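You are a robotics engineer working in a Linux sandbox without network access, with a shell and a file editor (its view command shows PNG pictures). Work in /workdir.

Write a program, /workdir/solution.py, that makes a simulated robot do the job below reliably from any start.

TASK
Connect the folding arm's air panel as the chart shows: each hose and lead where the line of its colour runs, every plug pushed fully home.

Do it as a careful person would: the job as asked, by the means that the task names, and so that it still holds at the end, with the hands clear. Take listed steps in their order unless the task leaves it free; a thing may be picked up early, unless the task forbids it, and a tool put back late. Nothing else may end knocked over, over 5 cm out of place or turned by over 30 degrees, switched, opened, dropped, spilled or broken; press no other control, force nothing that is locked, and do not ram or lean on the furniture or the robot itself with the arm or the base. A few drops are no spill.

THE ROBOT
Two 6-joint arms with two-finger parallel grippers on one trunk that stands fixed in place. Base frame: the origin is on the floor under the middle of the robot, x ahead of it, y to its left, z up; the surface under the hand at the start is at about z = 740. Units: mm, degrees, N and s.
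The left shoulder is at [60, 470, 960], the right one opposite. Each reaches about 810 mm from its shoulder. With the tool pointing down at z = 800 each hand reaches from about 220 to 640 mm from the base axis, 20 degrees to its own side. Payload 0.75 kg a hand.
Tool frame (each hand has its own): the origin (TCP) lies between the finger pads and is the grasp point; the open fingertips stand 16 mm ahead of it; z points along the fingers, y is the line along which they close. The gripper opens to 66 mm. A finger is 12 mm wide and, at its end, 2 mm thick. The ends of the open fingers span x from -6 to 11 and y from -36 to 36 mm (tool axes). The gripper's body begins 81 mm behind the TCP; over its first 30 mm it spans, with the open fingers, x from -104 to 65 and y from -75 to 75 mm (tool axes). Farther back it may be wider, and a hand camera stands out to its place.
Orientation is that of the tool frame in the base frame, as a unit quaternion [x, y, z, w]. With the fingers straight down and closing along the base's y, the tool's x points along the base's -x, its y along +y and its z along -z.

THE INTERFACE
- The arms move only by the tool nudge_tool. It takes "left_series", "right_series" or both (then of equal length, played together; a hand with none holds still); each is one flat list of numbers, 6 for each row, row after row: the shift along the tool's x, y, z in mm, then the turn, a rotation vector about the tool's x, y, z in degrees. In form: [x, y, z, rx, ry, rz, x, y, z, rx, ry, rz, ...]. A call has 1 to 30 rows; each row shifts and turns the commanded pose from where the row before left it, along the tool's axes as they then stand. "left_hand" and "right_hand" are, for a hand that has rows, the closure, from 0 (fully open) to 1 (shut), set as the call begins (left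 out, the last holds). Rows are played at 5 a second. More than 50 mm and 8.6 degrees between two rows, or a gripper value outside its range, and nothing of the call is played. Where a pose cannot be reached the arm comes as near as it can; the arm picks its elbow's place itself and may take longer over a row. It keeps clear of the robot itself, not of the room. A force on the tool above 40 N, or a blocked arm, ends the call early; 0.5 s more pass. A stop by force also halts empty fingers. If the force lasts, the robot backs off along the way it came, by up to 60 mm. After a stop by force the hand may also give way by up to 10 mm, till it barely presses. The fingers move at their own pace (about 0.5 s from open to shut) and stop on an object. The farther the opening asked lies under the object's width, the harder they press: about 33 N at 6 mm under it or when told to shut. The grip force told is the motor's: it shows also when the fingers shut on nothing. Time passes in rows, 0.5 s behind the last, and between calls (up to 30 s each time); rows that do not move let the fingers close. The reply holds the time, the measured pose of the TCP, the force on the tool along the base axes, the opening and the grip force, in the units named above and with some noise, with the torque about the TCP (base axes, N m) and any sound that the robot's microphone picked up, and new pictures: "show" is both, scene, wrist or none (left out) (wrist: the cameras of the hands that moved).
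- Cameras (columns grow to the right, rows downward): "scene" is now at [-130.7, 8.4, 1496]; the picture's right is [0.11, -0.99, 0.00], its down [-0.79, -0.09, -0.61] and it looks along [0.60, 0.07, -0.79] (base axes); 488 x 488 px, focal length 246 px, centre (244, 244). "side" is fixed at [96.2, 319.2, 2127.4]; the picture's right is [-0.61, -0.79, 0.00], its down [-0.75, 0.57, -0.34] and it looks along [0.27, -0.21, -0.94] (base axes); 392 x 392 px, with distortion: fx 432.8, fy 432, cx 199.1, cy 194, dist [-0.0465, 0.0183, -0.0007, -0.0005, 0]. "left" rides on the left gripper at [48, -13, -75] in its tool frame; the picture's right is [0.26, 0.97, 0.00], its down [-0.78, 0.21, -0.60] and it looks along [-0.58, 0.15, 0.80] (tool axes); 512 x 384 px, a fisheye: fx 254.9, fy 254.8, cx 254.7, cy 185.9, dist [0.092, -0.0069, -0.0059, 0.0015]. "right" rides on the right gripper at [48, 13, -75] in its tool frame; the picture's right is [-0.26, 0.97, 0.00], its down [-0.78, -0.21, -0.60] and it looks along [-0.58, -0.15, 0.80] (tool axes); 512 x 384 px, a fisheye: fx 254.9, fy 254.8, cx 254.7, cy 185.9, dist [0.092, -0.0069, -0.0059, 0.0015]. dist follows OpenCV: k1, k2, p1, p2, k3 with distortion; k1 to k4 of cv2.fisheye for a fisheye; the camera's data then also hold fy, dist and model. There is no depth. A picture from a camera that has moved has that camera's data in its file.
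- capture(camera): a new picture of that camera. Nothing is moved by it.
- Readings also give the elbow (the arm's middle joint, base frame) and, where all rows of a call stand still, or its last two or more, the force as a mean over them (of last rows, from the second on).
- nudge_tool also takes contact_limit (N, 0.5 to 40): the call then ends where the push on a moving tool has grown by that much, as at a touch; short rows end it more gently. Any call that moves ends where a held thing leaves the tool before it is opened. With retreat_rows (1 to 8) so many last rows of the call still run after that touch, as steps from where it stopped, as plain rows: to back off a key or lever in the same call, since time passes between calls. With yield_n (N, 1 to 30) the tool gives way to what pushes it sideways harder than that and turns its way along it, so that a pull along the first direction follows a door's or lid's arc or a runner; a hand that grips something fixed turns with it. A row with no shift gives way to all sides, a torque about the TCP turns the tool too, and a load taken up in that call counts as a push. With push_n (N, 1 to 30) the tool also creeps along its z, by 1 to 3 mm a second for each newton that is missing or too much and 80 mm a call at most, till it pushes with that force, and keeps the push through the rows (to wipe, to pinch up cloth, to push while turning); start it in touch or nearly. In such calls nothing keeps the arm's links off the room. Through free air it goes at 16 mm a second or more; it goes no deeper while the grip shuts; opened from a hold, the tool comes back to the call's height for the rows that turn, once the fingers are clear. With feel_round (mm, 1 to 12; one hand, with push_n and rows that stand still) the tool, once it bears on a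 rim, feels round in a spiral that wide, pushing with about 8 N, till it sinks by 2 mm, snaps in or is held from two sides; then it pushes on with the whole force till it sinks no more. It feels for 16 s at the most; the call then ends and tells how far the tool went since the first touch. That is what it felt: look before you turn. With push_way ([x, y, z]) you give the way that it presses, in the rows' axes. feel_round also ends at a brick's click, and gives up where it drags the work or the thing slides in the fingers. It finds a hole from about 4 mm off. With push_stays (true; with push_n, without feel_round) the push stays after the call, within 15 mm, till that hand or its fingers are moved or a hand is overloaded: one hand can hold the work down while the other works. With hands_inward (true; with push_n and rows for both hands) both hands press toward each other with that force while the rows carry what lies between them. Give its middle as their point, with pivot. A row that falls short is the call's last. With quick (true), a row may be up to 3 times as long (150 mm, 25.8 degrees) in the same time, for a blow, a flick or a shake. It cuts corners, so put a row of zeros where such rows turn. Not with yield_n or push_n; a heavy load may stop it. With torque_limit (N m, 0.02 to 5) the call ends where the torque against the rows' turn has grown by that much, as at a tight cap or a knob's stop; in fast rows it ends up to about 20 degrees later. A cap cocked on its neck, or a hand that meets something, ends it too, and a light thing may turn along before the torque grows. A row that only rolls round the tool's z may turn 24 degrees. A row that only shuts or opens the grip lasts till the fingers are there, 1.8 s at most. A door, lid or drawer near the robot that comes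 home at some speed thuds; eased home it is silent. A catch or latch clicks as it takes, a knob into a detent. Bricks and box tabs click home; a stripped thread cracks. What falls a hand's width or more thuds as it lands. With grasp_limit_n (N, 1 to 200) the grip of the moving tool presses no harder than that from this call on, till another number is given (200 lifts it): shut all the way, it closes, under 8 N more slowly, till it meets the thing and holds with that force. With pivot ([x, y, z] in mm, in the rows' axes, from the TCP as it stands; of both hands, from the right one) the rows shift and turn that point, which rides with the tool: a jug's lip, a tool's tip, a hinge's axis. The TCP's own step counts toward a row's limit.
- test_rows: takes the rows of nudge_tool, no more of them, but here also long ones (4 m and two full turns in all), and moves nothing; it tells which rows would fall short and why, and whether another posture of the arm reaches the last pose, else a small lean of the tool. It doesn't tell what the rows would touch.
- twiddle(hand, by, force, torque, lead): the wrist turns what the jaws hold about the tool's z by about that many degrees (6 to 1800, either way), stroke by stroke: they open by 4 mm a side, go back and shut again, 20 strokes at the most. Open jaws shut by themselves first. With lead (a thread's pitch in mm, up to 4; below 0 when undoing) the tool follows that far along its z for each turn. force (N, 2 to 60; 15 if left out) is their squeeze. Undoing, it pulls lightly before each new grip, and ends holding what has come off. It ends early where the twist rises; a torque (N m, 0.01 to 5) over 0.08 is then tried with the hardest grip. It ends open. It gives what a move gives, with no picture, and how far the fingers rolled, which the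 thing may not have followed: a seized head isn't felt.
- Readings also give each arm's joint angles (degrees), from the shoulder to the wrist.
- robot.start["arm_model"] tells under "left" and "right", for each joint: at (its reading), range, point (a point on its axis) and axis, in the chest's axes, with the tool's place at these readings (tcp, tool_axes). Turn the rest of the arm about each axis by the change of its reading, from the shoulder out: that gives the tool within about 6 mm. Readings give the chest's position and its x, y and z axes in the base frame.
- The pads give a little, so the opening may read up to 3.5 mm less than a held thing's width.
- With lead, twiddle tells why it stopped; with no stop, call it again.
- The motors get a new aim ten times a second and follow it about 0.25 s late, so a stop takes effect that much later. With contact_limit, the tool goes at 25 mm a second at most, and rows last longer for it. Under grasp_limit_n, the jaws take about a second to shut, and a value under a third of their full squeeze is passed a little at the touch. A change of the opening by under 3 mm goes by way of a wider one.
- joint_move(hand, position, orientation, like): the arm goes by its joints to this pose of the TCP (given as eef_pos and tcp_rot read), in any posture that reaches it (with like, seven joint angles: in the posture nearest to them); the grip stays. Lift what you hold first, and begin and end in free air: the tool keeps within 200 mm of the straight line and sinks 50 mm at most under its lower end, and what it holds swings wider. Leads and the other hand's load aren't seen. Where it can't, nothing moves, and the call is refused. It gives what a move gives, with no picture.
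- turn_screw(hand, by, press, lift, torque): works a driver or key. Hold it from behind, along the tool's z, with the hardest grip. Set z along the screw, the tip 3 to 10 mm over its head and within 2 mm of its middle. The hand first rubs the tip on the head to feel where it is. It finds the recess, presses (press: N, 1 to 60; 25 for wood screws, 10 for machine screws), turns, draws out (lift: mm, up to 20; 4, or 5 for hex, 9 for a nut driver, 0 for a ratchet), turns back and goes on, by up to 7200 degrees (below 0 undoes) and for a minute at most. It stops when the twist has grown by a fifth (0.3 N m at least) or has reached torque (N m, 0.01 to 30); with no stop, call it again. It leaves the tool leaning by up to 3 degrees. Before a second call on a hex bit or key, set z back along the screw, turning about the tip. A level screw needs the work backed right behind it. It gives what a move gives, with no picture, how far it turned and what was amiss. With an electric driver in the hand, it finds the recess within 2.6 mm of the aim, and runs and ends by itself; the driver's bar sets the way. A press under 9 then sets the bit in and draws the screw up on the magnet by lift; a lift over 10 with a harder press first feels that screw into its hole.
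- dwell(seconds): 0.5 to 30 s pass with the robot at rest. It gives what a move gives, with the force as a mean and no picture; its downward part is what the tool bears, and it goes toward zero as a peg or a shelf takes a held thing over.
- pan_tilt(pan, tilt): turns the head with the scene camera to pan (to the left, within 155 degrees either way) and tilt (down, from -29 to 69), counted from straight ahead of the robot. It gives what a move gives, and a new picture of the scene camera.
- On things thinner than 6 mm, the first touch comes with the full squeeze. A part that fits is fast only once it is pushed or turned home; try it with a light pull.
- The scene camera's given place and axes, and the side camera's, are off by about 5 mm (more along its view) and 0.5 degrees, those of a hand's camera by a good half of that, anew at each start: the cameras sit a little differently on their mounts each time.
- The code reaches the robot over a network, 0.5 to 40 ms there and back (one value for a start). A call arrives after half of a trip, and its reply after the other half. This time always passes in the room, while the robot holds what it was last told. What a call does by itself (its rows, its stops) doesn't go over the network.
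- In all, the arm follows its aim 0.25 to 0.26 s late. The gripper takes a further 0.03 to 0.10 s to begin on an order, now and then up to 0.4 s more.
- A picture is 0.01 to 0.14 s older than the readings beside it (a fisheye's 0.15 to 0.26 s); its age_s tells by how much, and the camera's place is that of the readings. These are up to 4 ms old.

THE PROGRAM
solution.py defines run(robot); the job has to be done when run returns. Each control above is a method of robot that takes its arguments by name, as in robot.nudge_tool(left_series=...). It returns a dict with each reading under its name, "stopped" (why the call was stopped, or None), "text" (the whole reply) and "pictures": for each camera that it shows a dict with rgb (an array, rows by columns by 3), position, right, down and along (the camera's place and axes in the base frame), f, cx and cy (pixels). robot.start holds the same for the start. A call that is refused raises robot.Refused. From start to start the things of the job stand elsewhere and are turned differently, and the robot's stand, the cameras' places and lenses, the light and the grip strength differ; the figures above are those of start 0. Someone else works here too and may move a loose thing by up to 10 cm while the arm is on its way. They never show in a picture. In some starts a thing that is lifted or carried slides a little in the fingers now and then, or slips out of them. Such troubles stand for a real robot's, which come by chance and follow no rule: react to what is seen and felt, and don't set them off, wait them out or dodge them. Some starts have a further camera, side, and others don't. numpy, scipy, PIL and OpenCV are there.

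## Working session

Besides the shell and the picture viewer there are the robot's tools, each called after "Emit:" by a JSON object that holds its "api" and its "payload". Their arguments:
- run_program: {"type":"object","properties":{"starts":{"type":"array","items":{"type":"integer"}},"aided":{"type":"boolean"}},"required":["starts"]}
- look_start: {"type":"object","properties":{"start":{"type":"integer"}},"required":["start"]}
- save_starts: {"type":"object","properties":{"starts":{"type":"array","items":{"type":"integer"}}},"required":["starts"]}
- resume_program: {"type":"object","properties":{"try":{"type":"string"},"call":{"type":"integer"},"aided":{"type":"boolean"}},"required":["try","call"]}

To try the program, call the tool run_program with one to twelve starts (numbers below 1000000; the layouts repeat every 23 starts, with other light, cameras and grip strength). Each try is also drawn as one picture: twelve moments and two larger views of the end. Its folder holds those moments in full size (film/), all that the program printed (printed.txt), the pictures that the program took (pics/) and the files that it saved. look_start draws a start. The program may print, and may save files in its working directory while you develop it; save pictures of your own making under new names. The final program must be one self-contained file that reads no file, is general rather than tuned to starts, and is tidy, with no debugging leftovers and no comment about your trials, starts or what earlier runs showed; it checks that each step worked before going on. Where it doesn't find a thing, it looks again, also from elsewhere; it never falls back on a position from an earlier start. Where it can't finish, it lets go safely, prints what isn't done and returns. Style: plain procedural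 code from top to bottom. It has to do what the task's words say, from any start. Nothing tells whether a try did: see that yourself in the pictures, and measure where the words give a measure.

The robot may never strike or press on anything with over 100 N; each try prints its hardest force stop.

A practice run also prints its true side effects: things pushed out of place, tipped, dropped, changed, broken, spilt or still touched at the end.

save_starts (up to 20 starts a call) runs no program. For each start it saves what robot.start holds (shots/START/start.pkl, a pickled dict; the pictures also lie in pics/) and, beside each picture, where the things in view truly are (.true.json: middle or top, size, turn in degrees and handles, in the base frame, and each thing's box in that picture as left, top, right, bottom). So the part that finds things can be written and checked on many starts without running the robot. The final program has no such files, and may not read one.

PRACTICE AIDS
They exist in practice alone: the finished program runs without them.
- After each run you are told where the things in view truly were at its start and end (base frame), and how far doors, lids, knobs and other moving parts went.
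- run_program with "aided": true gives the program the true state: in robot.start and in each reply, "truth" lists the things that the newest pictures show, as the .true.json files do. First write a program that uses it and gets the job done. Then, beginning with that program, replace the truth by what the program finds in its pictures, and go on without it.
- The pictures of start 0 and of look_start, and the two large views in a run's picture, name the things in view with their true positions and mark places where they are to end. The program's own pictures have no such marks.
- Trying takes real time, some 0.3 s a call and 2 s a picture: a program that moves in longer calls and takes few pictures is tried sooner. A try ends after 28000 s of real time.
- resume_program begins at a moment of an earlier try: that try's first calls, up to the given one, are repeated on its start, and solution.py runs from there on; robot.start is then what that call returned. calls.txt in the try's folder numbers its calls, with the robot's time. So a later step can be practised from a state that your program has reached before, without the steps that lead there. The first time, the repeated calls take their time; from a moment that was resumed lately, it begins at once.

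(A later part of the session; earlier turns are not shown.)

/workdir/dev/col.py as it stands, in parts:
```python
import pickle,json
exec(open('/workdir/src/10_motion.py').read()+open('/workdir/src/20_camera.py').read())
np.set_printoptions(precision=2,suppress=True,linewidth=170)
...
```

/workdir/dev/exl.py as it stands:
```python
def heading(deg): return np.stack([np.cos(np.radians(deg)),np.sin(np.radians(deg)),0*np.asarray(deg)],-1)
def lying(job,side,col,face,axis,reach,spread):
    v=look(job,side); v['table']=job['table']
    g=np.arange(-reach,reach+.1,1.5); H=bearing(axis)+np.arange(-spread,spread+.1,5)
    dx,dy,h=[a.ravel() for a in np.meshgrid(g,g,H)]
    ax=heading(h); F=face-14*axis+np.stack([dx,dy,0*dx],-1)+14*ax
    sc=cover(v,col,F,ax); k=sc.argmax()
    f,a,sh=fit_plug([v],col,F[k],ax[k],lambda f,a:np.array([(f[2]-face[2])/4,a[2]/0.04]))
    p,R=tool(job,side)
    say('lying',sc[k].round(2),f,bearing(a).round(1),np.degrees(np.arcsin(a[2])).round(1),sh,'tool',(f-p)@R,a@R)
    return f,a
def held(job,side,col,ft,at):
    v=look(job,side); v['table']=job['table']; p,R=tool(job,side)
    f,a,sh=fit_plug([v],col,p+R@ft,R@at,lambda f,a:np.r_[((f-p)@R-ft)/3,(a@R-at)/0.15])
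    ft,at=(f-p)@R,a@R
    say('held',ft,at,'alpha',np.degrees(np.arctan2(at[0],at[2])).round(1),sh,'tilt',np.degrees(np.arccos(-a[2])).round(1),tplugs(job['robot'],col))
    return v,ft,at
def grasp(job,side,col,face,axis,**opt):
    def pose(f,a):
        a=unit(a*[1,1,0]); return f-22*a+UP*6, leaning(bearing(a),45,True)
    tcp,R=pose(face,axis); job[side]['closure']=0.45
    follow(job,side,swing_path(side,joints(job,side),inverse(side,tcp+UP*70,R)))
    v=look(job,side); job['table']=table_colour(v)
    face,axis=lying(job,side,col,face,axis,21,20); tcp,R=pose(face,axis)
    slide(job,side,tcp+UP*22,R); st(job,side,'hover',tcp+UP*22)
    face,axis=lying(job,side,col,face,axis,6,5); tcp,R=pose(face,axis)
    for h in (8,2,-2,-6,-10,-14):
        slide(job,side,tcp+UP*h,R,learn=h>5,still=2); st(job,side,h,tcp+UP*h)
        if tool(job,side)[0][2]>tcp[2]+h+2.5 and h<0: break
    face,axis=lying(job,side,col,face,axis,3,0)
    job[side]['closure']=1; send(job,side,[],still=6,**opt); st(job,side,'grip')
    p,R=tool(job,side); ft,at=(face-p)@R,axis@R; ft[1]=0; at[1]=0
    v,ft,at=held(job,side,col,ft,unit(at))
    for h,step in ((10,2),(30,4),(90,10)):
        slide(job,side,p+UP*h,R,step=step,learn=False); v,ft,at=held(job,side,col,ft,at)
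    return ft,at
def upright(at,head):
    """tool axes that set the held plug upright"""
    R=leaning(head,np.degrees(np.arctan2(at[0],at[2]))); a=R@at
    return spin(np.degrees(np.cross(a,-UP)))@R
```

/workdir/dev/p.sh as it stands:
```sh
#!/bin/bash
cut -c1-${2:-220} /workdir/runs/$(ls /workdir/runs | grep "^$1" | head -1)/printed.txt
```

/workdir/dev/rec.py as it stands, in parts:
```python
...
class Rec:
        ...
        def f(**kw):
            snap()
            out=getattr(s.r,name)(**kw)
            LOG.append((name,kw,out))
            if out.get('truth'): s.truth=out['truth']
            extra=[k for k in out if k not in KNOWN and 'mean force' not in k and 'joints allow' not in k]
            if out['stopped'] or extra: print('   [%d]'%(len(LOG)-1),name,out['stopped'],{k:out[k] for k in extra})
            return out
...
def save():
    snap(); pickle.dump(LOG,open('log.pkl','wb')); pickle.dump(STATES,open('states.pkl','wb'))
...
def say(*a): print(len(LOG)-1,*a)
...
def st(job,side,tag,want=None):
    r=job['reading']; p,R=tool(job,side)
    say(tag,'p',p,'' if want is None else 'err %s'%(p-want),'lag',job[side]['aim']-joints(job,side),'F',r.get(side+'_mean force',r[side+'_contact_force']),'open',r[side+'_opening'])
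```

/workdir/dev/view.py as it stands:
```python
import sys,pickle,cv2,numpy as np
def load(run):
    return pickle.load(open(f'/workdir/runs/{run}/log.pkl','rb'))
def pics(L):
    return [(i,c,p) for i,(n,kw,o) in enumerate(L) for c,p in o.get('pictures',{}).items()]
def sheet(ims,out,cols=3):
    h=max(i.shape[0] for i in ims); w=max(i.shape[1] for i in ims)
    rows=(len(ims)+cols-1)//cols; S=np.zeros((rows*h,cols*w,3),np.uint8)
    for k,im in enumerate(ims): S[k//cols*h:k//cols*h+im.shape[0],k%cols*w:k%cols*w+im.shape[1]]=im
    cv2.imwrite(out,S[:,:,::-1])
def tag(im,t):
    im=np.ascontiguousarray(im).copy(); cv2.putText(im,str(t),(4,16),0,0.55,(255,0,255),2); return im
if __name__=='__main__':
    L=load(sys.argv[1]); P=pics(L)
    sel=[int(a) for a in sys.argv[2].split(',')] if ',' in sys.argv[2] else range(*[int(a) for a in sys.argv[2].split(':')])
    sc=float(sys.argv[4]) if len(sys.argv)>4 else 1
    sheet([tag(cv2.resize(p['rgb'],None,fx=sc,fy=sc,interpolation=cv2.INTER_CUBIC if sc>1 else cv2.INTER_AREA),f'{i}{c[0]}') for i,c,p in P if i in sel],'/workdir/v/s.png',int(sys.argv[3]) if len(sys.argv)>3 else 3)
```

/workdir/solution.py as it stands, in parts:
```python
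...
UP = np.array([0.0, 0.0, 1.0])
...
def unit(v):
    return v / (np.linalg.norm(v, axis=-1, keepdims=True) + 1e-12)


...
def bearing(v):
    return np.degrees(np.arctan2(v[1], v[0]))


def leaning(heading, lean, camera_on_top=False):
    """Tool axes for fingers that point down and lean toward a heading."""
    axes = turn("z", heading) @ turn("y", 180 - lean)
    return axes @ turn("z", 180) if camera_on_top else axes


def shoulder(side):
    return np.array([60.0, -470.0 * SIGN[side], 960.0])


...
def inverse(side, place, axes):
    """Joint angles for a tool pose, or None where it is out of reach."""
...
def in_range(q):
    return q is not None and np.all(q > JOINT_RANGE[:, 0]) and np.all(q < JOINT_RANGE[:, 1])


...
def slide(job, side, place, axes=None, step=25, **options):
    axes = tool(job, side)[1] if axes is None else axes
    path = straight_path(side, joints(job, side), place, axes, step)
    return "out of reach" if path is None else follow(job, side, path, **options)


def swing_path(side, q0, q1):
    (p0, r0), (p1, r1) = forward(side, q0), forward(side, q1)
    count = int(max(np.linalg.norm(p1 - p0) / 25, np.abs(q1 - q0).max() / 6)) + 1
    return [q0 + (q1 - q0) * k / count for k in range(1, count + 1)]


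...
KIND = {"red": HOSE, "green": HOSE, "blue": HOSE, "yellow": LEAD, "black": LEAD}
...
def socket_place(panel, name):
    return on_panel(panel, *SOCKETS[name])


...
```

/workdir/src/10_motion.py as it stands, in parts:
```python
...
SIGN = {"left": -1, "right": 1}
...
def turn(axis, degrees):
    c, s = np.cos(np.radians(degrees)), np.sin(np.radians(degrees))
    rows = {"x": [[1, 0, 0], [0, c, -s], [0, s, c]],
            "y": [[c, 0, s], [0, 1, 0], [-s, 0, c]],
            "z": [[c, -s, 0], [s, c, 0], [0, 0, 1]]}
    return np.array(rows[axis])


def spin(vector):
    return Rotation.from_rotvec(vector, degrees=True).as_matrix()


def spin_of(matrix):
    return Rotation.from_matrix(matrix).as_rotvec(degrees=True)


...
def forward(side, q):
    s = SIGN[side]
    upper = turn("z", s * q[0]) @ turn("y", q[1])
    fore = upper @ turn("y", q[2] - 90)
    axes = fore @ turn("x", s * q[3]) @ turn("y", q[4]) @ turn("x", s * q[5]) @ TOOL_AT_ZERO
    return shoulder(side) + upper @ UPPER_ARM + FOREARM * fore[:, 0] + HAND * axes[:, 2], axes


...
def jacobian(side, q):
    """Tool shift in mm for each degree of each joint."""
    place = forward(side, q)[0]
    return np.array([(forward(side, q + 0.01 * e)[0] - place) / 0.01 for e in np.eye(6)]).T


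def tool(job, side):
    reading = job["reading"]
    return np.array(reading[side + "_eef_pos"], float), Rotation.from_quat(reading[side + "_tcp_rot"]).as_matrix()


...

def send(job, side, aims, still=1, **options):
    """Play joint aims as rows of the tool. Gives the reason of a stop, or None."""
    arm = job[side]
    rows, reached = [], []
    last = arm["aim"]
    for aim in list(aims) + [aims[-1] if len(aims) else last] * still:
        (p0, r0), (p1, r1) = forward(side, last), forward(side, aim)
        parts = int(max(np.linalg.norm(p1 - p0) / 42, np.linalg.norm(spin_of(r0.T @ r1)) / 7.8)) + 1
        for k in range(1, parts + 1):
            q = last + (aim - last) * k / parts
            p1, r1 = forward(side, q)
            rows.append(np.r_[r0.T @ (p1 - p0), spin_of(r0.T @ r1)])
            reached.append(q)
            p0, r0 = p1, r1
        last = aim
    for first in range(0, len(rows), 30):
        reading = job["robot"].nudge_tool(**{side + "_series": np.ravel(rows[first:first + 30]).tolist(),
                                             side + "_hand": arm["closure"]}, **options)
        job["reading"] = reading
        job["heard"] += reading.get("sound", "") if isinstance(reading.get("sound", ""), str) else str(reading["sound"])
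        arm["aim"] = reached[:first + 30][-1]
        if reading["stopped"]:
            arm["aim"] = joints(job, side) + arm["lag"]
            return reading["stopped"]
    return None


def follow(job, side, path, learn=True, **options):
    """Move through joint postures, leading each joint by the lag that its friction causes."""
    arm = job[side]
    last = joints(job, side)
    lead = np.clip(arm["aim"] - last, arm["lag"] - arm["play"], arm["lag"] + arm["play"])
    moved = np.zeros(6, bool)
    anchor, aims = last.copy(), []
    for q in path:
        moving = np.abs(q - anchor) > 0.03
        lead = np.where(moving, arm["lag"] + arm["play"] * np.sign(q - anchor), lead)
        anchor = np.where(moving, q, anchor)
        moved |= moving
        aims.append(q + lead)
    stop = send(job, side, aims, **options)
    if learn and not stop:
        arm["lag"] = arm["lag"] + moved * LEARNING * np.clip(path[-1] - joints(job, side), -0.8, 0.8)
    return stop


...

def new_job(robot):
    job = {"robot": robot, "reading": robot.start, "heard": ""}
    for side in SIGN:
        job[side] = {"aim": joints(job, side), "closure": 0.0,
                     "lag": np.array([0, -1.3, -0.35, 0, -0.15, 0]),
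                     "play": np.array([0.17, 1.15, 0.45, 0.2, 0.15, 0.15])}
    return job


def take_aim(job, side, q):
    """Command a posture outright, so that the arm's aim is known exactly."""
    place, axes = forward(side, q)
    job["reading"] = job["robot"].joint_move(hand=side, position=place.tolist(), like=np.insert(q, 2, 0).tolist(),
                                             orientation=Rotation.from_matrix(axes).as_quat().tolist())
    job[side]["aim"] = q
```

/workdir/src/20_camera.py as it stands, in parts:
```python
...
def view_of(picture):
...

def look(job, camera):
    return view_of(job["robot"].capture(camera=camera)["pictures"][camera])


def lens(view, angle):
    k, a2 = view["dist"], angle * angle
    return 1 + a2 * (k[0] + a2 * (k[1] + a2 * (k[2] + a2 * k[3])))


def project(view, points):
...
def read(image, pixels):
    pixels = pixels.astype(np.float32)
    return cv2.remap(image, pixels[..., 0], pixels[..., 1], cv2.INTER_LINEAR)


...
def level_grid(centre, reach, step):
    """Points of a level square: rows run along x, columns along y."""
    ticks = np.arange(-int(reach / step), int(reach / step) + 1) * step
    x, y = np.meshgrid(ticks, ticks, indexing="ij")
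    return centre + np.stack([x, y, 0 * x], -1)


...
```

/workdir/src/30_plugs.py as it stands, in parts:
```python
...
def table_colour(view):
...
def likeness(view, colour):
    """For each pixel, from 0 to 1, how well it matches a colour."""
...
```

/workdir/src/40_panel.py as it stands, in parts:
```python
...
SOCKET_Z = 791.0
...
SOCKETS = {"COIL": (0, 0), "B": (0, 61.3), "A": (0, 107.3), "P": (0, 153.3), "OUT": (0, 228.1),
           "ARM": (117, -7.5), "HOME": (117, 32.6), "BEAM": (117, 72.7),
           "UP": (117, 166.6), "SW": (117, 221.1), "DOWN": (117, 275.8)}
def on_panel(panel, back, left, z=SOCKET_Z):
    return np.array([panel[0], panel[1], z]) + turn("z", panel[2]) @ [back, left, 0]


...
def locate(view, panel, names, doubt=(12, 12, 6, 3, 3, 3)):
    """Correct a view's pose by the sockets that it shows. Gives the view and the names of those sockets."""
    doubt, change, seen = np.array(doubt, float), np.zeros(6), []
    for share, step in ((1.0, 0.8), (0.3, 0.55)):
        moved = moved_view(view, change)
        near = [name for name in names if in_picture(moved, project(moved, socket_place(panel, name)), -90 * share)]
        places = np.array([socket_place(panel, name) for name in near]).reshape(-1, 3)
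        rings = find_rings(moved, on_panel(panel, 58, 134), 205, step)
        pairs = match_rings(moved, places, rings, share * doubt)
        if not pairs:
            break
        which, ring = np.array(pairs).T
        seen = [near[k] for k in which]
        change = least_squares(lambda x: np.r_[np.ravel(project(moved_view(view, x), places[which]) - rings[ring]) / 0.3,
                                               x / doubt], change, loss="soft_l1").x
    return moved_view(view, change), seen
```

```bash
cd /workdir; python3 - <<'EOF'
s=open('/workdir/src/10_motion.py').read()
i=s.index('def tool(job, side):'); j=s.index('def send(')
s=s[:i]+'''def read_joints(reading, side):
    """The joint readings, sharpened by the finer reading of the tool's place."""
    q = np.array(reading[side + "_joint angles"], float)[[0, 1, 3, 4, 5, 6]]
    miss = np.array(reading[side + "_eef_pos"]) - forward(side, q)[0]
    j = jacobian(side, q)
    return q + j.T @ np.linalg.solve(j @ j.T + 2 * np.eye(3), miss)


def joints(job, side):
    """The true joint angles: the readings with the offsets that the calibration found."""
    return read_joints(job["reading"], side) + job[side]["offset"]


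def tool(job, side):
    return forward(side, joints(job, side))


'''+s[j:]
i=s.index('def send('); j=s.index('def follow(')
s=s[:i]+'''def send(job, side, aims, still=1, **options):
    """Play aims for the joint readings as rows of the tool. Gives the reason of a stop, or None."""
    arm = job[side]
    rows, reached = [], []
    last = arm["aim"]
    for aim in list(aims) + [aims[-1] if len(aims) else last] * still:
        (p0, r0), (p1, r1) = forward(side, last), forward(side, aim)
        parts = int(max(np.linalg.norm(p1 - p0) / 42, np.linalg.norm(spin_of(r0.T @ r1)) / 7.8)) + 1
        for k in range(1, parts + 1):
            q = last + (aim - last) * k / parts
            p1, r1 = forward(side, q)
            rows.append(np.r_[r0.T @ (p1 - p0), spin_of(r0.T @ r1)])
            reached.append(q)
            p0, r0 = p1, r1
        last = aim
    for first in range(0, len(rows), 30):
        reading = job["robot"].nudge_tool(**{side + "_series": np.ravel(rows[first:first + 30]).tolist(),
                                             side + "_hand": arm["closure"]}, **options)
        job["reading"] = reading
        job["heard"] += reading["text"]
        arm["aim"] = reached[:first + 30][-1]
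        stop = reading["stopped"] or any("out of reach" in name for name in reading) and "out of reach"
        if stop:
            arm["aim"] = read_joints(reading, side) + arm["lag"]
            return stop
    return None


'''+s[j:]
s=s.replace('''lead = np.clip(arm["aim"] - last, arm''','''lead = np.clip(arm["aim"] + arm["offset"] - last, arm''').replace("aims.append(q + lead)",'aims.append(q + lead - arm["offset"])')
i=s.index('def new_job(')
s=s[:i]+'''def new_job(robot):
    job = {"robot": robot, "reading": robot.start, "heard": "", "sightings": []}
    for side in SIGN:
        job[side] = {"aim": read_joints(robot.start, side), "closure": 0.0,
                     "offset": np.zeros(6), "mount": np.zeros(6),
                     "lag": np.array([0, -1.3, -0.35, 0, -0.15, 0]),
                     "play": np.array([0.17, 1.15, 0.45, 0.2, 0.15, 0.15])}
    return job


def take_aim(job, side, q):
    """Command a posture outright, so that the arm's aim is known exactly."""
    aim = q - job[side]["offset"] + job[side]["lag"]
    place, axes = forward(side, aim)
    job["reading"] = job["robot"].joint_move(hand=side, position=place.tolist(), like=np.insert(aim, 2, 0).tolist(),
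                                             orientation=Rotation.from_matrix(axes).as_quat().tolist())
    job[side]["aim"] = aim
'''
open('/workdir/src/10_motion.py','w').write(s)
s=open('/workdir/src/20_camera.py').read()
i=s.index('def look('); j=s.index('def lens(')
s=s[:i]+'''def true_view(side, view, q, offset, mount):
    """A hand camera's view as it truly is, for so much offset of the joints and of its mount."""
    (p0, r0), (p1, r1) = forward(side, q), forward(side, q + offset)
    return dict(view, position=p1 + r1 @ ((view["position"] - p0) @ r0 + mount[:3]),
                axes=r1 @ spin(mount[3:]) @ r0.T @ view["axes"])


def look(job, camera):
    view = view_of(job["robot"].capture(camera=camera)["pictures"][camera])
    if camera in SIGN:
        given = {key: value for key, value in view.items() if key not in ("image", "rgb")}
        q = read_joints(job["reading"], camera)
        view = true_view(camera, dict(view, taken=(camera, given, q)), q, job[camera]["offset"], job[camera]["mount"])
    return view


'''+s[j:]
open('/workdir/src/20_camera.py','w').write(s)
s=open('/workdir/src/40_panel.py').read()
s=s.replace('''Gives the view and the names of those sockets."""
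    doubt, change, seen = np.array(doubt, float), np.zeros(6), []''','''Gives the view and the pixels of those sockets."""
    doubt, change, seen = np.array(doubt, float), np.zeros(6), {}''').replace("seen = [near[k] for k in which]","seen = {near[k]: rings[n] for k, n in pairs}")
s+='''

def calibrate(job):
    """Fit the panel's pose and the arms' offsets to all sockets that the hands' cameras have seen."""
    doubts = np.array([0.6, 0.6, 0.6, 3, 3, 3, 2, 2, 2, 0.3, 0.3, 0.3])

    def misfit(x):
        arms = dict(zip(SIGN, x[3:].reshape(2, 12)))
        parts = [arm / doubts for arm in arms.values()]
        for (side, given, q), rings in job["sightings"]:
            view = true_view(side, given, q, arms[side][:6], arms[side][6:])
            places = on_panel(x[:3], *np.array([SOCKETS[name] for name in rings]).T)
            size = np.linalg.norm(places - view["position"], axis=1, keepdims=True) / view["f"]
            parts.append(np.ravel((project(view, places) - list(rings.values())) * size) / np.sqrt(len(rings)) / 0.6)
        return np.concatenate(parts)

    start = np.concatenate([job["panel"]] + [np.r_[job[side]["offset"], job[side]["mount"]] for side in SIGN])
    x = least_squares(misfit, start, loss="soft_l1", max_nfev=12).x
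    job["panel"] = x[:3]
    for side, arm in zip(SIGN, x[3:].reshape(2, 12)):
        job[side]["offset"], job[side]["mount"] = arm[:6], arm[6:]


def guess_panel(view):
    """The panel's rough pose, from its yellow control box as the head sees it, or None."""
    grid = level_grid(np.array([550.0, 0, SOCKET_Z - 15]), 400, 4)
    yellow = read(likeness(view, "yellow"), project(view, grid)) > 0.6
    boxes = cv2.boxFilter(yellow.astype(np.float32), -1, (31, 15)) - cv2.boxFilter(yellow.astype(np.float32), -1, (61, 45))
    boxes = cv2.GaussianBlur(boxes, (0, 0), 2)
    middle = grid[np.unravel_index(boxes.argmax(), boxes.shape)]
    return np.r_[middle[:2] - SOCKETS["HOME"], 0] if boxes.max() > 0.25 else None
'''
s=s.replace('''    return np.array([panel[0], panel[1], z]) + turn("z", panel[2]) @ [back, left, 0]''','''    return np.array([panel[0], panel[1], z]) + np.stack([back, left, 0 * back], -1) @ turn("z", panel[2]).T''')
open('/workdir/src/40_panel.py','w').write(s)
EOF
cat > dev/t5.py <<'EOF'
from tools import *
for k in range(23):
    S=pickle.load(open(f'/workdir/shots/{k}/start.pkl','rb'))
    v=view_of(S['pictures']['scene']); v['table']=table_colour(v); g=guess_panel(v)
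    out=''
    if g is not None:
      for side in SIGN:
        h=view_of(S['pictures'][side]); w,seen=locate(h,g,SOCKETS,(25,25,6,3,3,8))
        if len(seen)>=4:
            # panel pose in view's given frame after levelling
            yaw=-spin_of(w['axes']@h['axes'].T)[2]; c=h['position']+turn('z',yaw)@(on_panel(g,0,0)-w['position'])
            out+=f' | {side[0]} {len(seen)} {c.round(0)} {yaw:.1f}'
    print(k,g,out,'side' in S['pictures'],S['chest position'])
EOF
cd dev; python3 t5.py
```

```text
0 [425.  -20.6   0. ]  | l 4 [446. -28. 793.] -0.7 | r 5 [445. -36. 793.] -0.7 True [-0.1, -0.1, 959.9]
1 [433.  -72.6   0. ]  | l 6 [461. -71. 798.] 0.9 | r 5 [443. -86. 797.] -0.9 True [-0.0, -0.0, 960.0]
2 [457.  -92.6   0. ]  | l 5 [500. -54. 796.] 8.0 | r 6 [452. -96. 798.] -3.2 True [0.0, 0.2, 960.0]
3 [433.  -72.6   0. ]  | l 6 [450. -75. 800.] 0.5 | r 7 [457. -86. 793.] 2.2 True [-0.1, -0.0, 960.0]
4 [441.  -80.6   0. ]  | l 6 [467. -67. 798.] 1.4 | r 6 [446. -90. 796.] -4.2 True [0.1, -0.0, 960.0]
5 [445.  -64.6   0. ]  | l 7 [458. -77. 796.] 0.7 | r 8 [446. -84. 792.] -1.7 True [-0.1, -0.1, 959.8]
6 [ 429.  -100.6    0. ]  | l 6 [443. -68. 796.] -1.7 | r 7 [458. -89. 792.] 1.5 True [-0.1, 0.2, 960.2]
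7 [441.  -92.6   0. ]  | r 6 [ 448. -104.  792.] -3.7 True [-0.1, -0.0, 960.2]
8 [429.  -80.6   0. ]  | l 6 [447. -71. 798.] -0.8 | r 6 [452. -90. 797.] -1.5 True [-0.1, 0.1, 960.2]
9 [433.  -84.6   0. ]  | l 7 [440. -78. 797.] -1.9 | r 5 [445. -81. 792.] -2.8 True [0.1, -0.1, 959.9]
10 [ 497.  -104.6    0. ]  | l 4 [430. -82. 797.] -2.7 | r 6 [446. -75. 791.] 1.9 True [0.1, -0.0, 959.9]
11 [ 429.  -100.6    0. ]  | l 4 [451. -74. 792.] -0.2 | r 6 [453. -72. 791.] 4.8 True [0.0, -0.0, 960.0]
12 [445.  -92.6   0. ]  | l 4 [456. -71. 797.] 2.7 | r 5 [441. -82. 796.] -0.2 True [-0.0, 0.2, 960.1]
13 [441.  -84.6   0. ]  | l 6 [471. -67. 804.] 4.1 | r 7 [453. -82. 801.] 1.8 True [0.1, -0.2, 959.9]
14 [437.  -76.6   0. ]  | l 4 [445. -74. 795.] 0.8 | r 6 [449. -91. 803.] -1.5 True [-0.1, 0.2, 959.9]
15 [ 453.  -176.6    0. ]  | l 6 [ 451. -175.  803.] 0.4 | r 8 [ 448. -184.  802.] 2.4 True [0.2, 0.1, 960.0]
16 [445.  -68.6   0. ]  | l 4 [494. -60. 791.] 6.6 | r 5 [445. -82. 793.] -0.1 True [-0.2, -0.0, 959.8]
17 [433.  -72.6   0. ]  | r 5 [449. -90. 794.] -2.1 True [0.0, 0.1, 959.9]
18 [449.  -68.6   0. ]  | l 4 [486. -46. 848.] 8.6 | r 6 [450. -81. 789.] 1.0 True [-0.1, 0.1, 959.9]
19 [433.  -76.6   0. ]  | l 8 [426. -80. 791.] -3.5 | r 6 [446. -93. 801.] -1.7 True [-0.1, -0.0, 960.1]
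20 [433.  -24.6   0. ]  | l 8 [435. -21. 797.] -2.6 | r 7 [452. -25. 785.] 5.5 True [-0.0, 0.0, 959.9]
21 [ 429.  -168.6    0. ]  | l 5 [ 459. -170.  790.] -0.0 | r 8 [ 451. -194.  794.] -1.6 True [-0.1, 0.0, 960.1]
22 [ 441.  -180.6    0. ]  | l 5 [ 448. -178.  796.] 0.2 | r 9 [ 445. -175.  797.] 2.0 True [-0.0, 0.0, 960.1]
```

```bash
cd /workdir; cat > src/60_survey.py <<'EOF'


# ---------------------------------------------------------------- survey

PARKED = np.array([0.0, -15.0, 118.0, 0.0, 77.0, 0.0])
EYE, GAZE = np.array([48.0, 0, -75]), unit(np.array([-0.3, 0, 1]))


def swing(job, side, q):
    return follow(job, side, swing_path(side, joints(job, side), q))


def viewing(side, target, distance, off_heading, lean, roll):
    """The posture in which a hand's camera sees a place above its fingers, or None."""
    axes = leaning(bearing(target - shoulder(side)) + SIGN[side] * off_heading, lean) @ turn("z", SIGN[side] * roll)
    q = inverse(side, target - axes @ (EYE + distance * GAZE), axes)
    return q if in_range(q) else None


def survey_panel(job, side):
    """Look at the sockets from postures that differ in each joint of the wrist."""
    for number, look_from in enumerate(((240, 0, 15, 0), (240, -55, 40, 0), (240, 55, 45, 0), (230, 0, 20, 90),
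                                        (230, 40, 40, 165), (230, -35, 30, 130))):
        middle = on_panel(job["panel"], 50, 134)
        toward = unit((shoulder(side) - middle) * [1, 1, 0])
        postures = [viewing(side, middle + k * toward, *look_from) for k in range(20, 200, 20)]
        postures = [q for q in postures if q is not None and q[2] > 50]
        if postures:
            swing(job, side, postures[0])
            view = look(job, side)
            rings = locate(view, job["panel"], SOCKETS, (12, 12, 6, 3, 3, 3) if job["sightings"] else (30, 30, 6, 3, 3, 6))[1]
            if len(rings) >= 4:
                job["sightings"].append((view["taken"], rings))
                calibrate(job)
            say('survey', side, postures[0].round(), len(rings), job["panel"], job[side]["offset"], job[side]["mount"])
    swing(job, side, PARKED)
EOF
python3 - <<'EOF'
s=open('/workdir/dev/exl.py').read()
s=s.replace("    v=look(job,side); job['table']=table_colour(v)\n","    v=look(job,side); job['table']=table_colour(v)\n").replace("face,axis=lying(job,side,col,face,axis,21,20)","face,axis=lying(job,side,col,face,axis,12,15)")
s=s.replace("(f[2]-face[2])/4,a[2]/0.04","(f[2]-747.5)/1.5,a[2]/0.02")
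s=s.replace("""    v,ft,at=held(job,side,col,ft,unit(at))
    for h,step in ((10,2),(30,4),(90,10)):
        slide(job,side,p+UP*h,R,step=step,learn=False); v,ft,at=held(job,side,col,ft,at)
""","""    at=unit(at); held(job,side,col,ft,at)
    slide(job,side,p+UP*90,R,step=12,learn=False); held(job,side,col,ft,at)
""")
s+='''
def tipstate(job,side,col,name,ft,at):
    v,f2,a2=held(job,side,col,ft,at); w,seen=locate(v,job['panel'],SOCKETS,(3,3,2,1,1,1)); p,R=tool(job,side); S=socket_place(job['panel'],name)
    D=w['axes']@v['axes'].T; face=w['position']+D@(p+R@ft-v['position']); ax=D@R@at
    say('tip',face+KIND[col]['pin']*ax-S,'axis',ax,len(seen),name in seen,'corr',face-(p+R@ft),spin_of(D))
    return face,ax,D
'''
open('/workdir/dev/exl.py','w').write(s)
EOF
cat > dev/ex5.py <<'EOF'
def run(robot):
    rb=Rec(robot); job=new_job(rb); JOB[0]=job; side='right'; col='green'
    try:
        for s in SIGN: take_aim(job,s,PARKED)
        v=look(job,'scene'); v['table']=table_colour(v); job['panel']=guess_panel(v); say(job['panel'])
        for s in ('right','left'): survey_panel(job,s)
        a=heading(63); ft,at=grasp(job,side,col,np.array([381,-162,747.5])+13*a,a)
        job['ft'],job['at']=ft,at
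        S=socket_place(job['panel'],'B'); R2=upright(at,15)
        t2=S+UP*50-R2@ft
        swing(job,side,inverse(side,t2,R2)); st(job,side,'over',t2); say(joints(job,side))
        for h in (24,19):
            face,ax,D=tipstate(job,side,col,'B',ft,at); p,R=tool(job,side)
            t2=p+R@ft+(S+UP*h-face)-R2@ft
            slide(job,side,t2,R2); st(job,side,'hover',t2)
        face,ax,D=tipstate(job,side,col,'B',ft,at); p,R=tool(job,side)
        job['goal']=(p+(S-(face+14*ax)),R2)
        for h in (2,-1,-4,-7,-10,-13,-16,-20,-24,-28,-32,-36,-40):
            t=job['goal'][0]+UP*h
            slide(job,side,t,R2,learn=False,still=2,step=2); st(job,side,h,t)
            if h in (-4,-13,-28,-40): tipstate(job,side,col,'B',ft,at)
    finally: save()
EOF
cat src/*.py dev/rec.py dev/exl.py dev/ex5.py > solution.py
```

```text
(no output)
```

Emit:
{"api": "run_program", "payload": {"starts": [0], "aided": true}}

```text
start 0: the program ran to its end; ended at 175 s after 75 calls; force stops 1, the hardest at 40 N; side effects: ap green hose b is still touched; picture: runs/008_start0/film.png
truly, at the start (base frame, mm): blue hose middle [403.0, 392.0, 743.0]; blue hose plug middle [339.0, 300.0, 747.0], turned 150.0 degrees; blue hose plug middle [383.0, 281.0, 747.0], turned 149.0 degrees; red hose middle [471.0, 469.0, 746.0]; red hose plug middle [476.0, 354.0, 747.0], turned -168.0 degrees; red hose plug middle [517.0, 370.0, 747.0], turned -170.0 degrees; green hose middle [297.0, -237.0, 743.0]; green hose plug middle [342.0, -133.0, 747.0], turned -32.0 degrees; green hose plug middle [381.0, -162.0, 747.0], turned -27.0 degrees; black lead middle [647.0, -289.0, 743.0]; black lead plug middle [594.0, -192.0, 746.0], turned 24.0 degrees; black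 lead plug middle [640.0, -179.0, 746.0], turned 32.0 degrees; yellow lead middle [550.0, 445.0, 745.0]; yellow lead plug middle [591.0, 344.0, 746.0], turned 34.0 degrees; yellow lead plug middle [633.0, 370.0, 746.0], turned 35.0 degrees
truly, at the end (base frame, mm): blue hose middle [403.0, 392.0, 743.0]; blue hose plug middle [339.0, 300.0, 747.0], turned 150.0 degrees; blue hose plug middle [383.0, 281.0, 747.0], turned 149.0 degrees; red hose middle [471.0, 469.0, 746.0]; red hose plug middle [476.0, 354.0, 747.0], turned -168.0 degrees; red hose plug middle [517.0, 370.0, 747.0], turned -170.0 degrees; green hose middle [458.0, -45.0, 796.0]; green hose plug middle [318.0, -61.0, 748.0], turned 87.0 degrees; green hose plug middle [460.0, 35.0, 810.0], turned 23.0 degrees; black lead middle [647.0, -289.0, 743.0]; black lead plug middle [594.0, -192.0, 746.0], turned 24.0 degrees; black lead plug middle [640.0, -179.0, 746.0], turned 32.0 degrees; yellow lead middle [550.0, 445.0, 745.0]; yellow lead plug middle [591.0, 344.0, 746.0], turned 34.0 degrees; yellow lead plug middle [633.0, 370.0, 746.0], turned 35.0 degrees; chart middle [822.0, 214.0, 873.0], turned -91.0 degrees
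13.6
   [64] nudge_tool None {'stops so far': '1, the hardest at 40 N'}
64 -10 p [442.29  31.94 820.22] err [1.87 2.59 9.15] lag [ 0.34 -0.13 -0.1  -3.22 -2.9   1.76] F [-4.59, -5.76, 7.8] open 13.6
   [65] nudge_tool None {'stops so far': '1, the hardest at 40 N'}
65 -13 p [442.55  32.43 820.09] err [ 2.14  3.08 12.02] lag [ 0.35  0.21  0.55 -2.66 -2.7   2.08] F [-1.44, -1.78, 12.26] open 13.6
66 held [ 8.34 -1.22 14.71] [ 0.55 -0.17  0.82] alpha 33.9 0.225 tilt 15.4 [([318.0, -61.0, 748.0], 90), ([456.0, 28.0, 810.0], 1)]
66 tip [ 2.75  3.93 -0.24] axis [ 0.01  0.01 -1.  ] 6 True corr [-3.36 -2.2   2.36] [-0.08  0.5   0.58]
   [67] nudge_tool None {'stops so far': '1, the hardest at 40 N'}
67 -16 p [442.99  32.71 820.  ] err [ 2.57  3.37 14.93] lag [ 0.42  0.53  0.51 -2.78 -2.66  2.1 ] F [-1.08, -1.95, 12.16] open 13.6
   [68] nudge_tool None {'stops so far': '1, the hardest at 40 N'}
68 -20 p [443.34  33.46 819.96] err [ 2.92  4.11 18.89] lag [ 0.64  0.84  0.51 -2.73 -2.9   1.86] F [-1.11, -1.79, 13.18] open 13.6
   [69] nudge_tool None {'stops so far': '1, the hardest at 40 N'}
69 -24 p [444.59  34.94 819.77] err [ 4.17  5.59 22.71] lag [ 0.41  1.08 -0.1  -2.75 -2.79  2.21] F [-7.62, -12.5, 16.33] open 13.6
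   [70] nudge_tool None {'stops so far': '1, the hardest at 40 N'}
70 -28 p [444.84  35.93 819.98] err [ 4.42  6.58 26.92] lag [ 0.68  1.44  0.81 -3.   -2.93  2.97] F [-2.46, -4.82, 18.64] open 13.6
71 held [ 4.61 -1.86 20.95] [ 0.65 -0.27  0.71] alpha 42.2 0.175 tilt 15.5 [([318.0, -61.0, 748.0], 90), ([458.0, 31.0, 810.0], 1)]
71 tip [ 5.14  7.53 -0.05] axis [ 0.04  0.02 -1.  ] 5 True corr [-3.92 -2.46  2.43] [-0.19 -0.34  0.38]
   [72] nudge_tool None {'stops so far': '1, the hardest at 40 N'}
72 -32 p [445.23  36.68 819.78] err [ 4.81  7.33 30.71] lag [ 0.69  1.88  0.55 -2.23 -2.72  2.42] F [-2.25, -3.66, 19.29] open 13.6
   [73] nudge_tool None {'stops so far': '1, the hardest at 40 N'}
73 -36 p [445.93  37.69 819.61] err [ 5.51  8.34 34.54] lag [ 0.73  2.22 -0.3  -2.37 -2.66  2.36] F [-6.98, -12.54, 20.83] open 13.6
   [74] nudge_tool None {'stops so far': '1, the hardest at 40 N'}
74 -40 p [446.97  38.85 819.74] err [ 6.55  9.5  38.67] lag [ 0.72  2.49 -0.18 -2.1  -2.57  2.01] F [-7.35, -10.53, 22.45] open 13.6
75 held [ 4.4  -1.02 18.65] [ 0.11 -0.15  0.98] alpha 6.5 0.275 tilt 41.9 [([318.0, -61.0, 748.0], 90), ([460.0, 35.0, 810.0], 2)]
75 tip [ 7.29 11.11 -0.02] axis [ 0.05  0.05 -1.  ] 5 True corr [-4.24 -2.54  2.48] [-0.17 -0.34  0.43]
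```

```bash
cd /workdir; dev/p.sh 008 260 | grep -v "stops so far" | head -70; cat runs/008_start0/calls.txt | cut -c1-100 | head -50
```

```text
3 [433.  -20.6   0. ]
5 survey right [54. 38. 59. -0. 69.  0.] 9 [433.15 -20.76   0.31] [ 1.59  0.54  0.2   1.62 -0.02  0.45] [-0.02  0.21  0.08 -0.56  0.02  0.18]
7 survey right [ 75.  49.  54. -41.  72.  87.] 10 [435.76 -30.09   0.31] [-0.   -0.12 -0.    3.63  2.54 -1.2 ] [-2.37  0.46  1.44 -0.1  -0.27 -0.03]
10 survey right [ 31.  52.  51.  47.  72. -91.] 11 [441.4  -28.6    0.33] [-0.   -0.02 -0.06  3.31  2.2  -1.12] [-5.38  0.36  3.52  0.09 -0.22 -0.03]
13 survey right [55. 41. 55. -1. 64. 92.] 10 [441.92 -29.     0.72] [ 0.   -0.19 -0.43  3.25  2.54 -1.46] [-2.65  0.23  6.    0.04 -0.08 -0.02]
15 survey right [40. 46. 55. 37. 58. 97.] 7 [443.26 -28.88   0.94] [-0.   -0.2  -0.37  3.2   2.4  -1.62] [-3.41 -0.35  5.86 -0.02 -0.01 -0.02]
18 survey right [  65.   34.   72.  -26.   56. -172.] 6 [444.48 -27.86   1.04] [-0.   -0.13 -0.64  3.09  2.4  -1.81] [-3.32 -0.44  7.37  0.03  0.06 -0.02]
22 survey left [40. 18. 91.  0. 56. -0.] 8 [448.89 -32.49   0.44] [-0.37 -0.12  0.18  2.1   1.78  0.78] [ 0.79  0.46 -0.19  0.04 -0.02 -0.02]
24 survey left [ 66.  29.  90. -46.  63. 103.] 11 [448.59 -32.85   0.62] [-0.73 -0.3   0.24  2.73  2.19  0.17] [-0.41  0.45  0.3   0.1  -0.08 -0.01]
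27 survey left [  12.   30.   93.   52.   63. -111.] 8 [448.45 -32.02   0.5 ] [-0.36 -0.65  0.57  2.57  2.15  0.48] [-1.6   1.89  2.24 -0.13 -0.07 -0.02]
30 survey left [42. 19. 92. -1. 49. 93.] 8 [448.73 -32.35   0.45] [-0.44 -0.86  0.53  2.62  2.18  0.3 ] [-0.61  1.38  3.91 -0.11  0.01 -0.02]
32 survey left [ 22.  19. 102.  49.  47.  75.] 6 [448.75 -32.29   0.4 ] [-0.46 -0.99  0.74  2.63  2.    0.23] [-1.05  1.52  3.96 -0.07  0.03 -0.02]
36 survey left [  54.   21.   92.  -30.   49. -165.] 8 [448.18 -31.55   0.37] [-0.5  -1.07  0.87  2.6   2.    0.17] [-0.67  1.6   3.96 -0.03  0.01 -0.02]
41 lying 1.0 [ 382.36 -141.88  746.04] 54.4 0.9 1.0 tool [-34.69  -6.63  71.48] [0.71 0.16 0.69]
42 hover p [ 369.9  -160.01  774.81] err [ 0.35 -0.23  0.77] lag [ 0.97  0.23  0.76 -1.7  -1.84  0.46] F [1.8, 0.7, 3.0] open 36.0
43 lying 1.0 [ 384.19 -142.7   746.78] 54.3 1.9 0.975 tool [-3.87  1.69 35.65] [0.73 0.   0.68]
44 8 p [ 371.46 -160.94  759.54] err [ 0.12 -0.38 -1.24] lag [ 0.48  0.01 -0.14 -3.21 -2.03  1.68] F [-3.07, -2.48, 3.81] open 36.0
45 2 p [ 372.84 -160.59  757.59] err [ 1.51 -0.04  2.81] lag [ 0.48  0.46 -0.24 -3.56 -2.01  1.89] F [-5.97, -7.25, 10.9] open 36.0
46 -2 p [ 373.65 -159.7   757.36] err [2.31 0.86 6.57] lag [ 0.71  0.92 -0.35 -2.93 -2.33  1.32] F [-11.17, -12.63, 19.64] open 36.0
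47 lying 1.0 [ 384.41 -142.58  746.34] 54.7 1.3 0.9 tool [ 6.13 -1.29 22.16] [ 0.71 -0.01  0.7 ]
48 grip p [ 371.3  -155.56  757.32]  lag [ 0.68 -1.1   0.29 -3.   -2.2   1.62] F [-11.95, -11.01, 19.75] open 18.8
49 held [ 5.91 -0.9  20.78] [0.74 0.02 0.67] alpha 47.8 0.85 tilt 94.0 [([342.0, -133.0, 747.0], 90), ([378.0, -158.0, 747.0], 90)]
51 held [ 6.14  0.05 20.24] [0.74 0.   0.67] alpha 47.6 0.4 tilt 93.5 [([338.0, -130.0, 748.0], 90), ([379.0, -158.0, 836.0], 89)]
53 over p [432.86  24.72 847.62] err [ -3.94  -2.08 -11.29] lag [ 0.57 -0.83 -0.34 -3.58 -2.53  2.18] F [-2.7, -4.6, 1.8] open 13.2
53 [ 62.71  44.83  72.89 -50.98  42.33  80.13]
54 held [ 5.29 -1.34 17.9 ] [ 0.61 -0.21  0.77] alpha 38.4 0.175 tilt 14.6 [([317.0, -61.0, 748.0], 87), ([446.0, 20.0, 837.0], 2)]
54 tip [-8.09 -4.8  24.43] axis [-0.03 -0.02 -1.  ] 8 True corr [-3.54 -1.94 -0.09] [0.04 0.88 0.4 ]
55 hover p [438.18  26.35 828.95] err [-2.16 -2.4  -4.05] lag [ 0.31 -0.66 -0.66 -3.76 -2.79  2.06] F [-3.8, -7.9, 1.6] open 13.6
56 held [ 4.2  -1.96 20.39] [ 0.68 -0.25  0.69] alpha 44.6 0.1 tilt 14.6 [([318.0, -61.0, 748.0], 90), ([451.0, 22.0, 819.0], 1)]
56 tip [-2.23 -2.87  7.9 ] axis [-0.02 -0.01 -1.  ] 7 True corr [-3.2  -2.07  1.99] [-0.04  0.51  0.51]
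57 hover p [438.99  27.43 823.61] err [-1.01 -1.45 -2.31] lag [ 0.33 -0.81 -0.35 -4.26 -3.15  2.66] F [-3.7, -7.2, 2.2] open 13.6
58 held [ 8.12 -0.36 18.21] [0.73 0.02 0.68] alpha 47.3 0.325 tilt 3.0 [([318.0, -61.0, 748.0], 90), ([452.0, 23.0, 813.0], 1)]
58 tip [-1.43 -1.92  2.54] axis [-0.   -0.01 -1.  ] 5 True corr [-3.42 -2.2   1.96] [-0.02 -0.27  0.59]
59 2 p [439.8   29.23 822.06] err [-0.62 -0.12 -1.01] lag [ 0.39 -0.79 -0.37 -4.21 -2.78  2.66] F [-3.36, -5.93, 2.04] open 13.6
60 -1 p [440.23  29.61 820.17] err [-0.19  0.26  0.1 ] lag [ 0.64 -0.75  0.39 -3.23 -2.75  2.09] F [1.52, 2.67, 4.39] open 13.6
61 -4 p [440.73  30.5  820.2 ] err [0.31 1.16 3.13] lag [ 0.32 -0.49 -0.47 -2.96 -2.65  1.81] F [-4.67, -7.88, 4.75] open 13.6
62 held [ 5.82 -2.13 23.25] [ 0.63 -0.23  0.75] alpha 40.0 0.275 tilt 13.8 [([318.0, -61.0, 748.0], 90), ([454.0, 26.0, 810.0], 1)]
62 tip [ 0.76  1.8  -0.4 ] axis [ 0.01  0.01 -1.  ] 5 True corr [-3.38 -2.12  2.24] [-0.06 -0.33  0.49]
63 -7 p [441.3   31.08 820.12] err [0.88 1.73 6.05] lag [ 0.35 -0.26 -0.37 -3.4  -2.52  1.73] F [-4.4, -5.34, 5.68] open 13.6
64 -10 p [442.29  31.94 820.22] err [1.87 2.59 9.15] lag [ 0.34 -0.13 -0.1  -3.22 -2.9   1.76] F [-4.59, -5.76, 7.8] open 13.6
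65 -13 p [442.55  32.43 820.09] err [ 2.14  3.08 12.02] lag [ 0.35  0.21  0.55 -2.66 -2.7   2.08] F [-1.44, -1.78, 12.26] open 13.6
66 held [ 8.34 -1.22 14.71] [ 0.55 -0.17  0.82] alpha 33.9 0.225 tilt 15.4 [([318.0, -61.0, 748.0], 90), ([456.0, 28.0, 810.0], 1)]
66 tip [ 2.75  3.93 -0.24] axis [ 0.01  0.01 -1.  ] 6 True corr [-3.36 -2.2   2.36] [-0.08  0.5   0.58]
67 -16 p [442.99  32.71 820.  ] err [ 2.57  3.37 14.93] lag [ 0.42  0.53  0.51 -2.78 -2.66  2.1 ] F [-1.08, -1.95, 12.16] open 13.6
68 -20 p [443.34  33.46 819.96] err [ 2.92  4.11 18.89] lag [ 0.64  0.84  0.51 -2.73 -2.9   1.86] F [-1.11, -1.79, 13.18] open 13.6
69 -24 p [444.59  34.94 819.77] err [ 4.17  5.59 22.71] lag [ 0.41  1.08 -0.1  -2.75 -2.79  2.21] F [-7.62, -12.5, 16.33] open 13.6
70 -28 p [444.84  35.93 819.98] err [ 4.42  6.58 26.92] lag [ 0.68  1.44  0.81 -3.   -2.93  2.97] F [-2.46, -4.82, 18.64] open 13.6
71 held [ 4.61 -1.86 20.95] [ 0.65 -0.27  0.71] alpha 42.2 0.175 tilt 15.5 [([318.0, -61.0, 748.0], 90), ([458.0, 31.0, 810.0], 1)]
71 tip [ 5.14  7.53 -0.05] axis [ 0.04  0.02 -1.  ] 5 True corr [-3.92 -2.46  2.43] [-0.19 -0.34  0.38]
72 -32 p [445.23  36.68 819.78] err [ 4.81  7.33 30.71] lag [ 0.69  1.88  0.55 -2.23 -2.72  2.42] F [-2.25, -3.66, 19.29] open 13.6
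73 -36 p [445.93  37.69 819.61] err [ 5.51  8.34 34.54] lag [ 0.73  2.22 -0.3  -2.37 -2.66  2.36] F [-6.98, -12.54, 20.83] open 13.6
74 -40 p [446.97  38.85 819.74] err [ 6.55  9.5  38.67] lag [ 0.72  2.49 -0.18 -2.1  -2.57  2.01] F [-7.35, -10.53, 22.45] open 13.6
75 held [ 4.4  -1.02 18.65] [ 0.11 -0.15  0.98] alpha 6.5 0.275 tilt 41.9 [([318.0, -61.0, 748.0], 90), ([460.0, 35.0, 810.0], 2)]
75 tip [ 7.29 11.11 -0.02] axis [ 0.05  0.05 -1.  ] 5 True corr [-4.24 -2.54  2.48] [-0.17 -0.34  0.43]
1 1.1 s joint_move
2 3.0 s joint_move
3 3.0 s capture
4 7.8 s nudge_tool
5 7.8 s capture
6 12.0 s nudge_tool
7 12.0 s capture
8 18.9 s nudge_tool
9 19.6 s nudge_tool
10 19.6 s capture
11 26.6 s nudge_tool
12 27.5 s nudge_tool
13 27.5 s capture
14 30.0 s nudge_tool
15 30.0 s capture
16 36.9 s nudge_tool
17 40.8 s nudge_tool
18 40.8 s capture
19 47.7 s nudge_tool
20 54.0 s nudge_tool
21 57.5 s nudge_tool
22 57.6 s capture
23 62.4 s nudge_tool
24 62.4 s capture
25 69.4 s nudge_tool
26 71.3 s nudge_tool
27 71.4 s capture
28 78.5 s nudge_tool
29 80.0 s nudge_tool
30 80.0 s capture
31 83.0 s nudge_tool
32 83.0 s capture
33 90.1 s nudge_tool
34 96.6 s nudge_tool
35 101.3 s nudge_tool
36 101.3 s capture
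37 108.5 s nudge_tool
38 114.4 s nudge_tool
39 119.1 s nudge_tool
40 119.1 s capture
41 119.2 s capture
42 120.3 s nudge_tool
43 120.4 s capture
44 121.5 s nudge_tool
45 122.7 s nudge_tool
46 123.8 s nudge_tool
47 123.8 s capture
48 124.6 s nudge_tool
49 124.6 s capture
50 127.0 s nudge_tool
```

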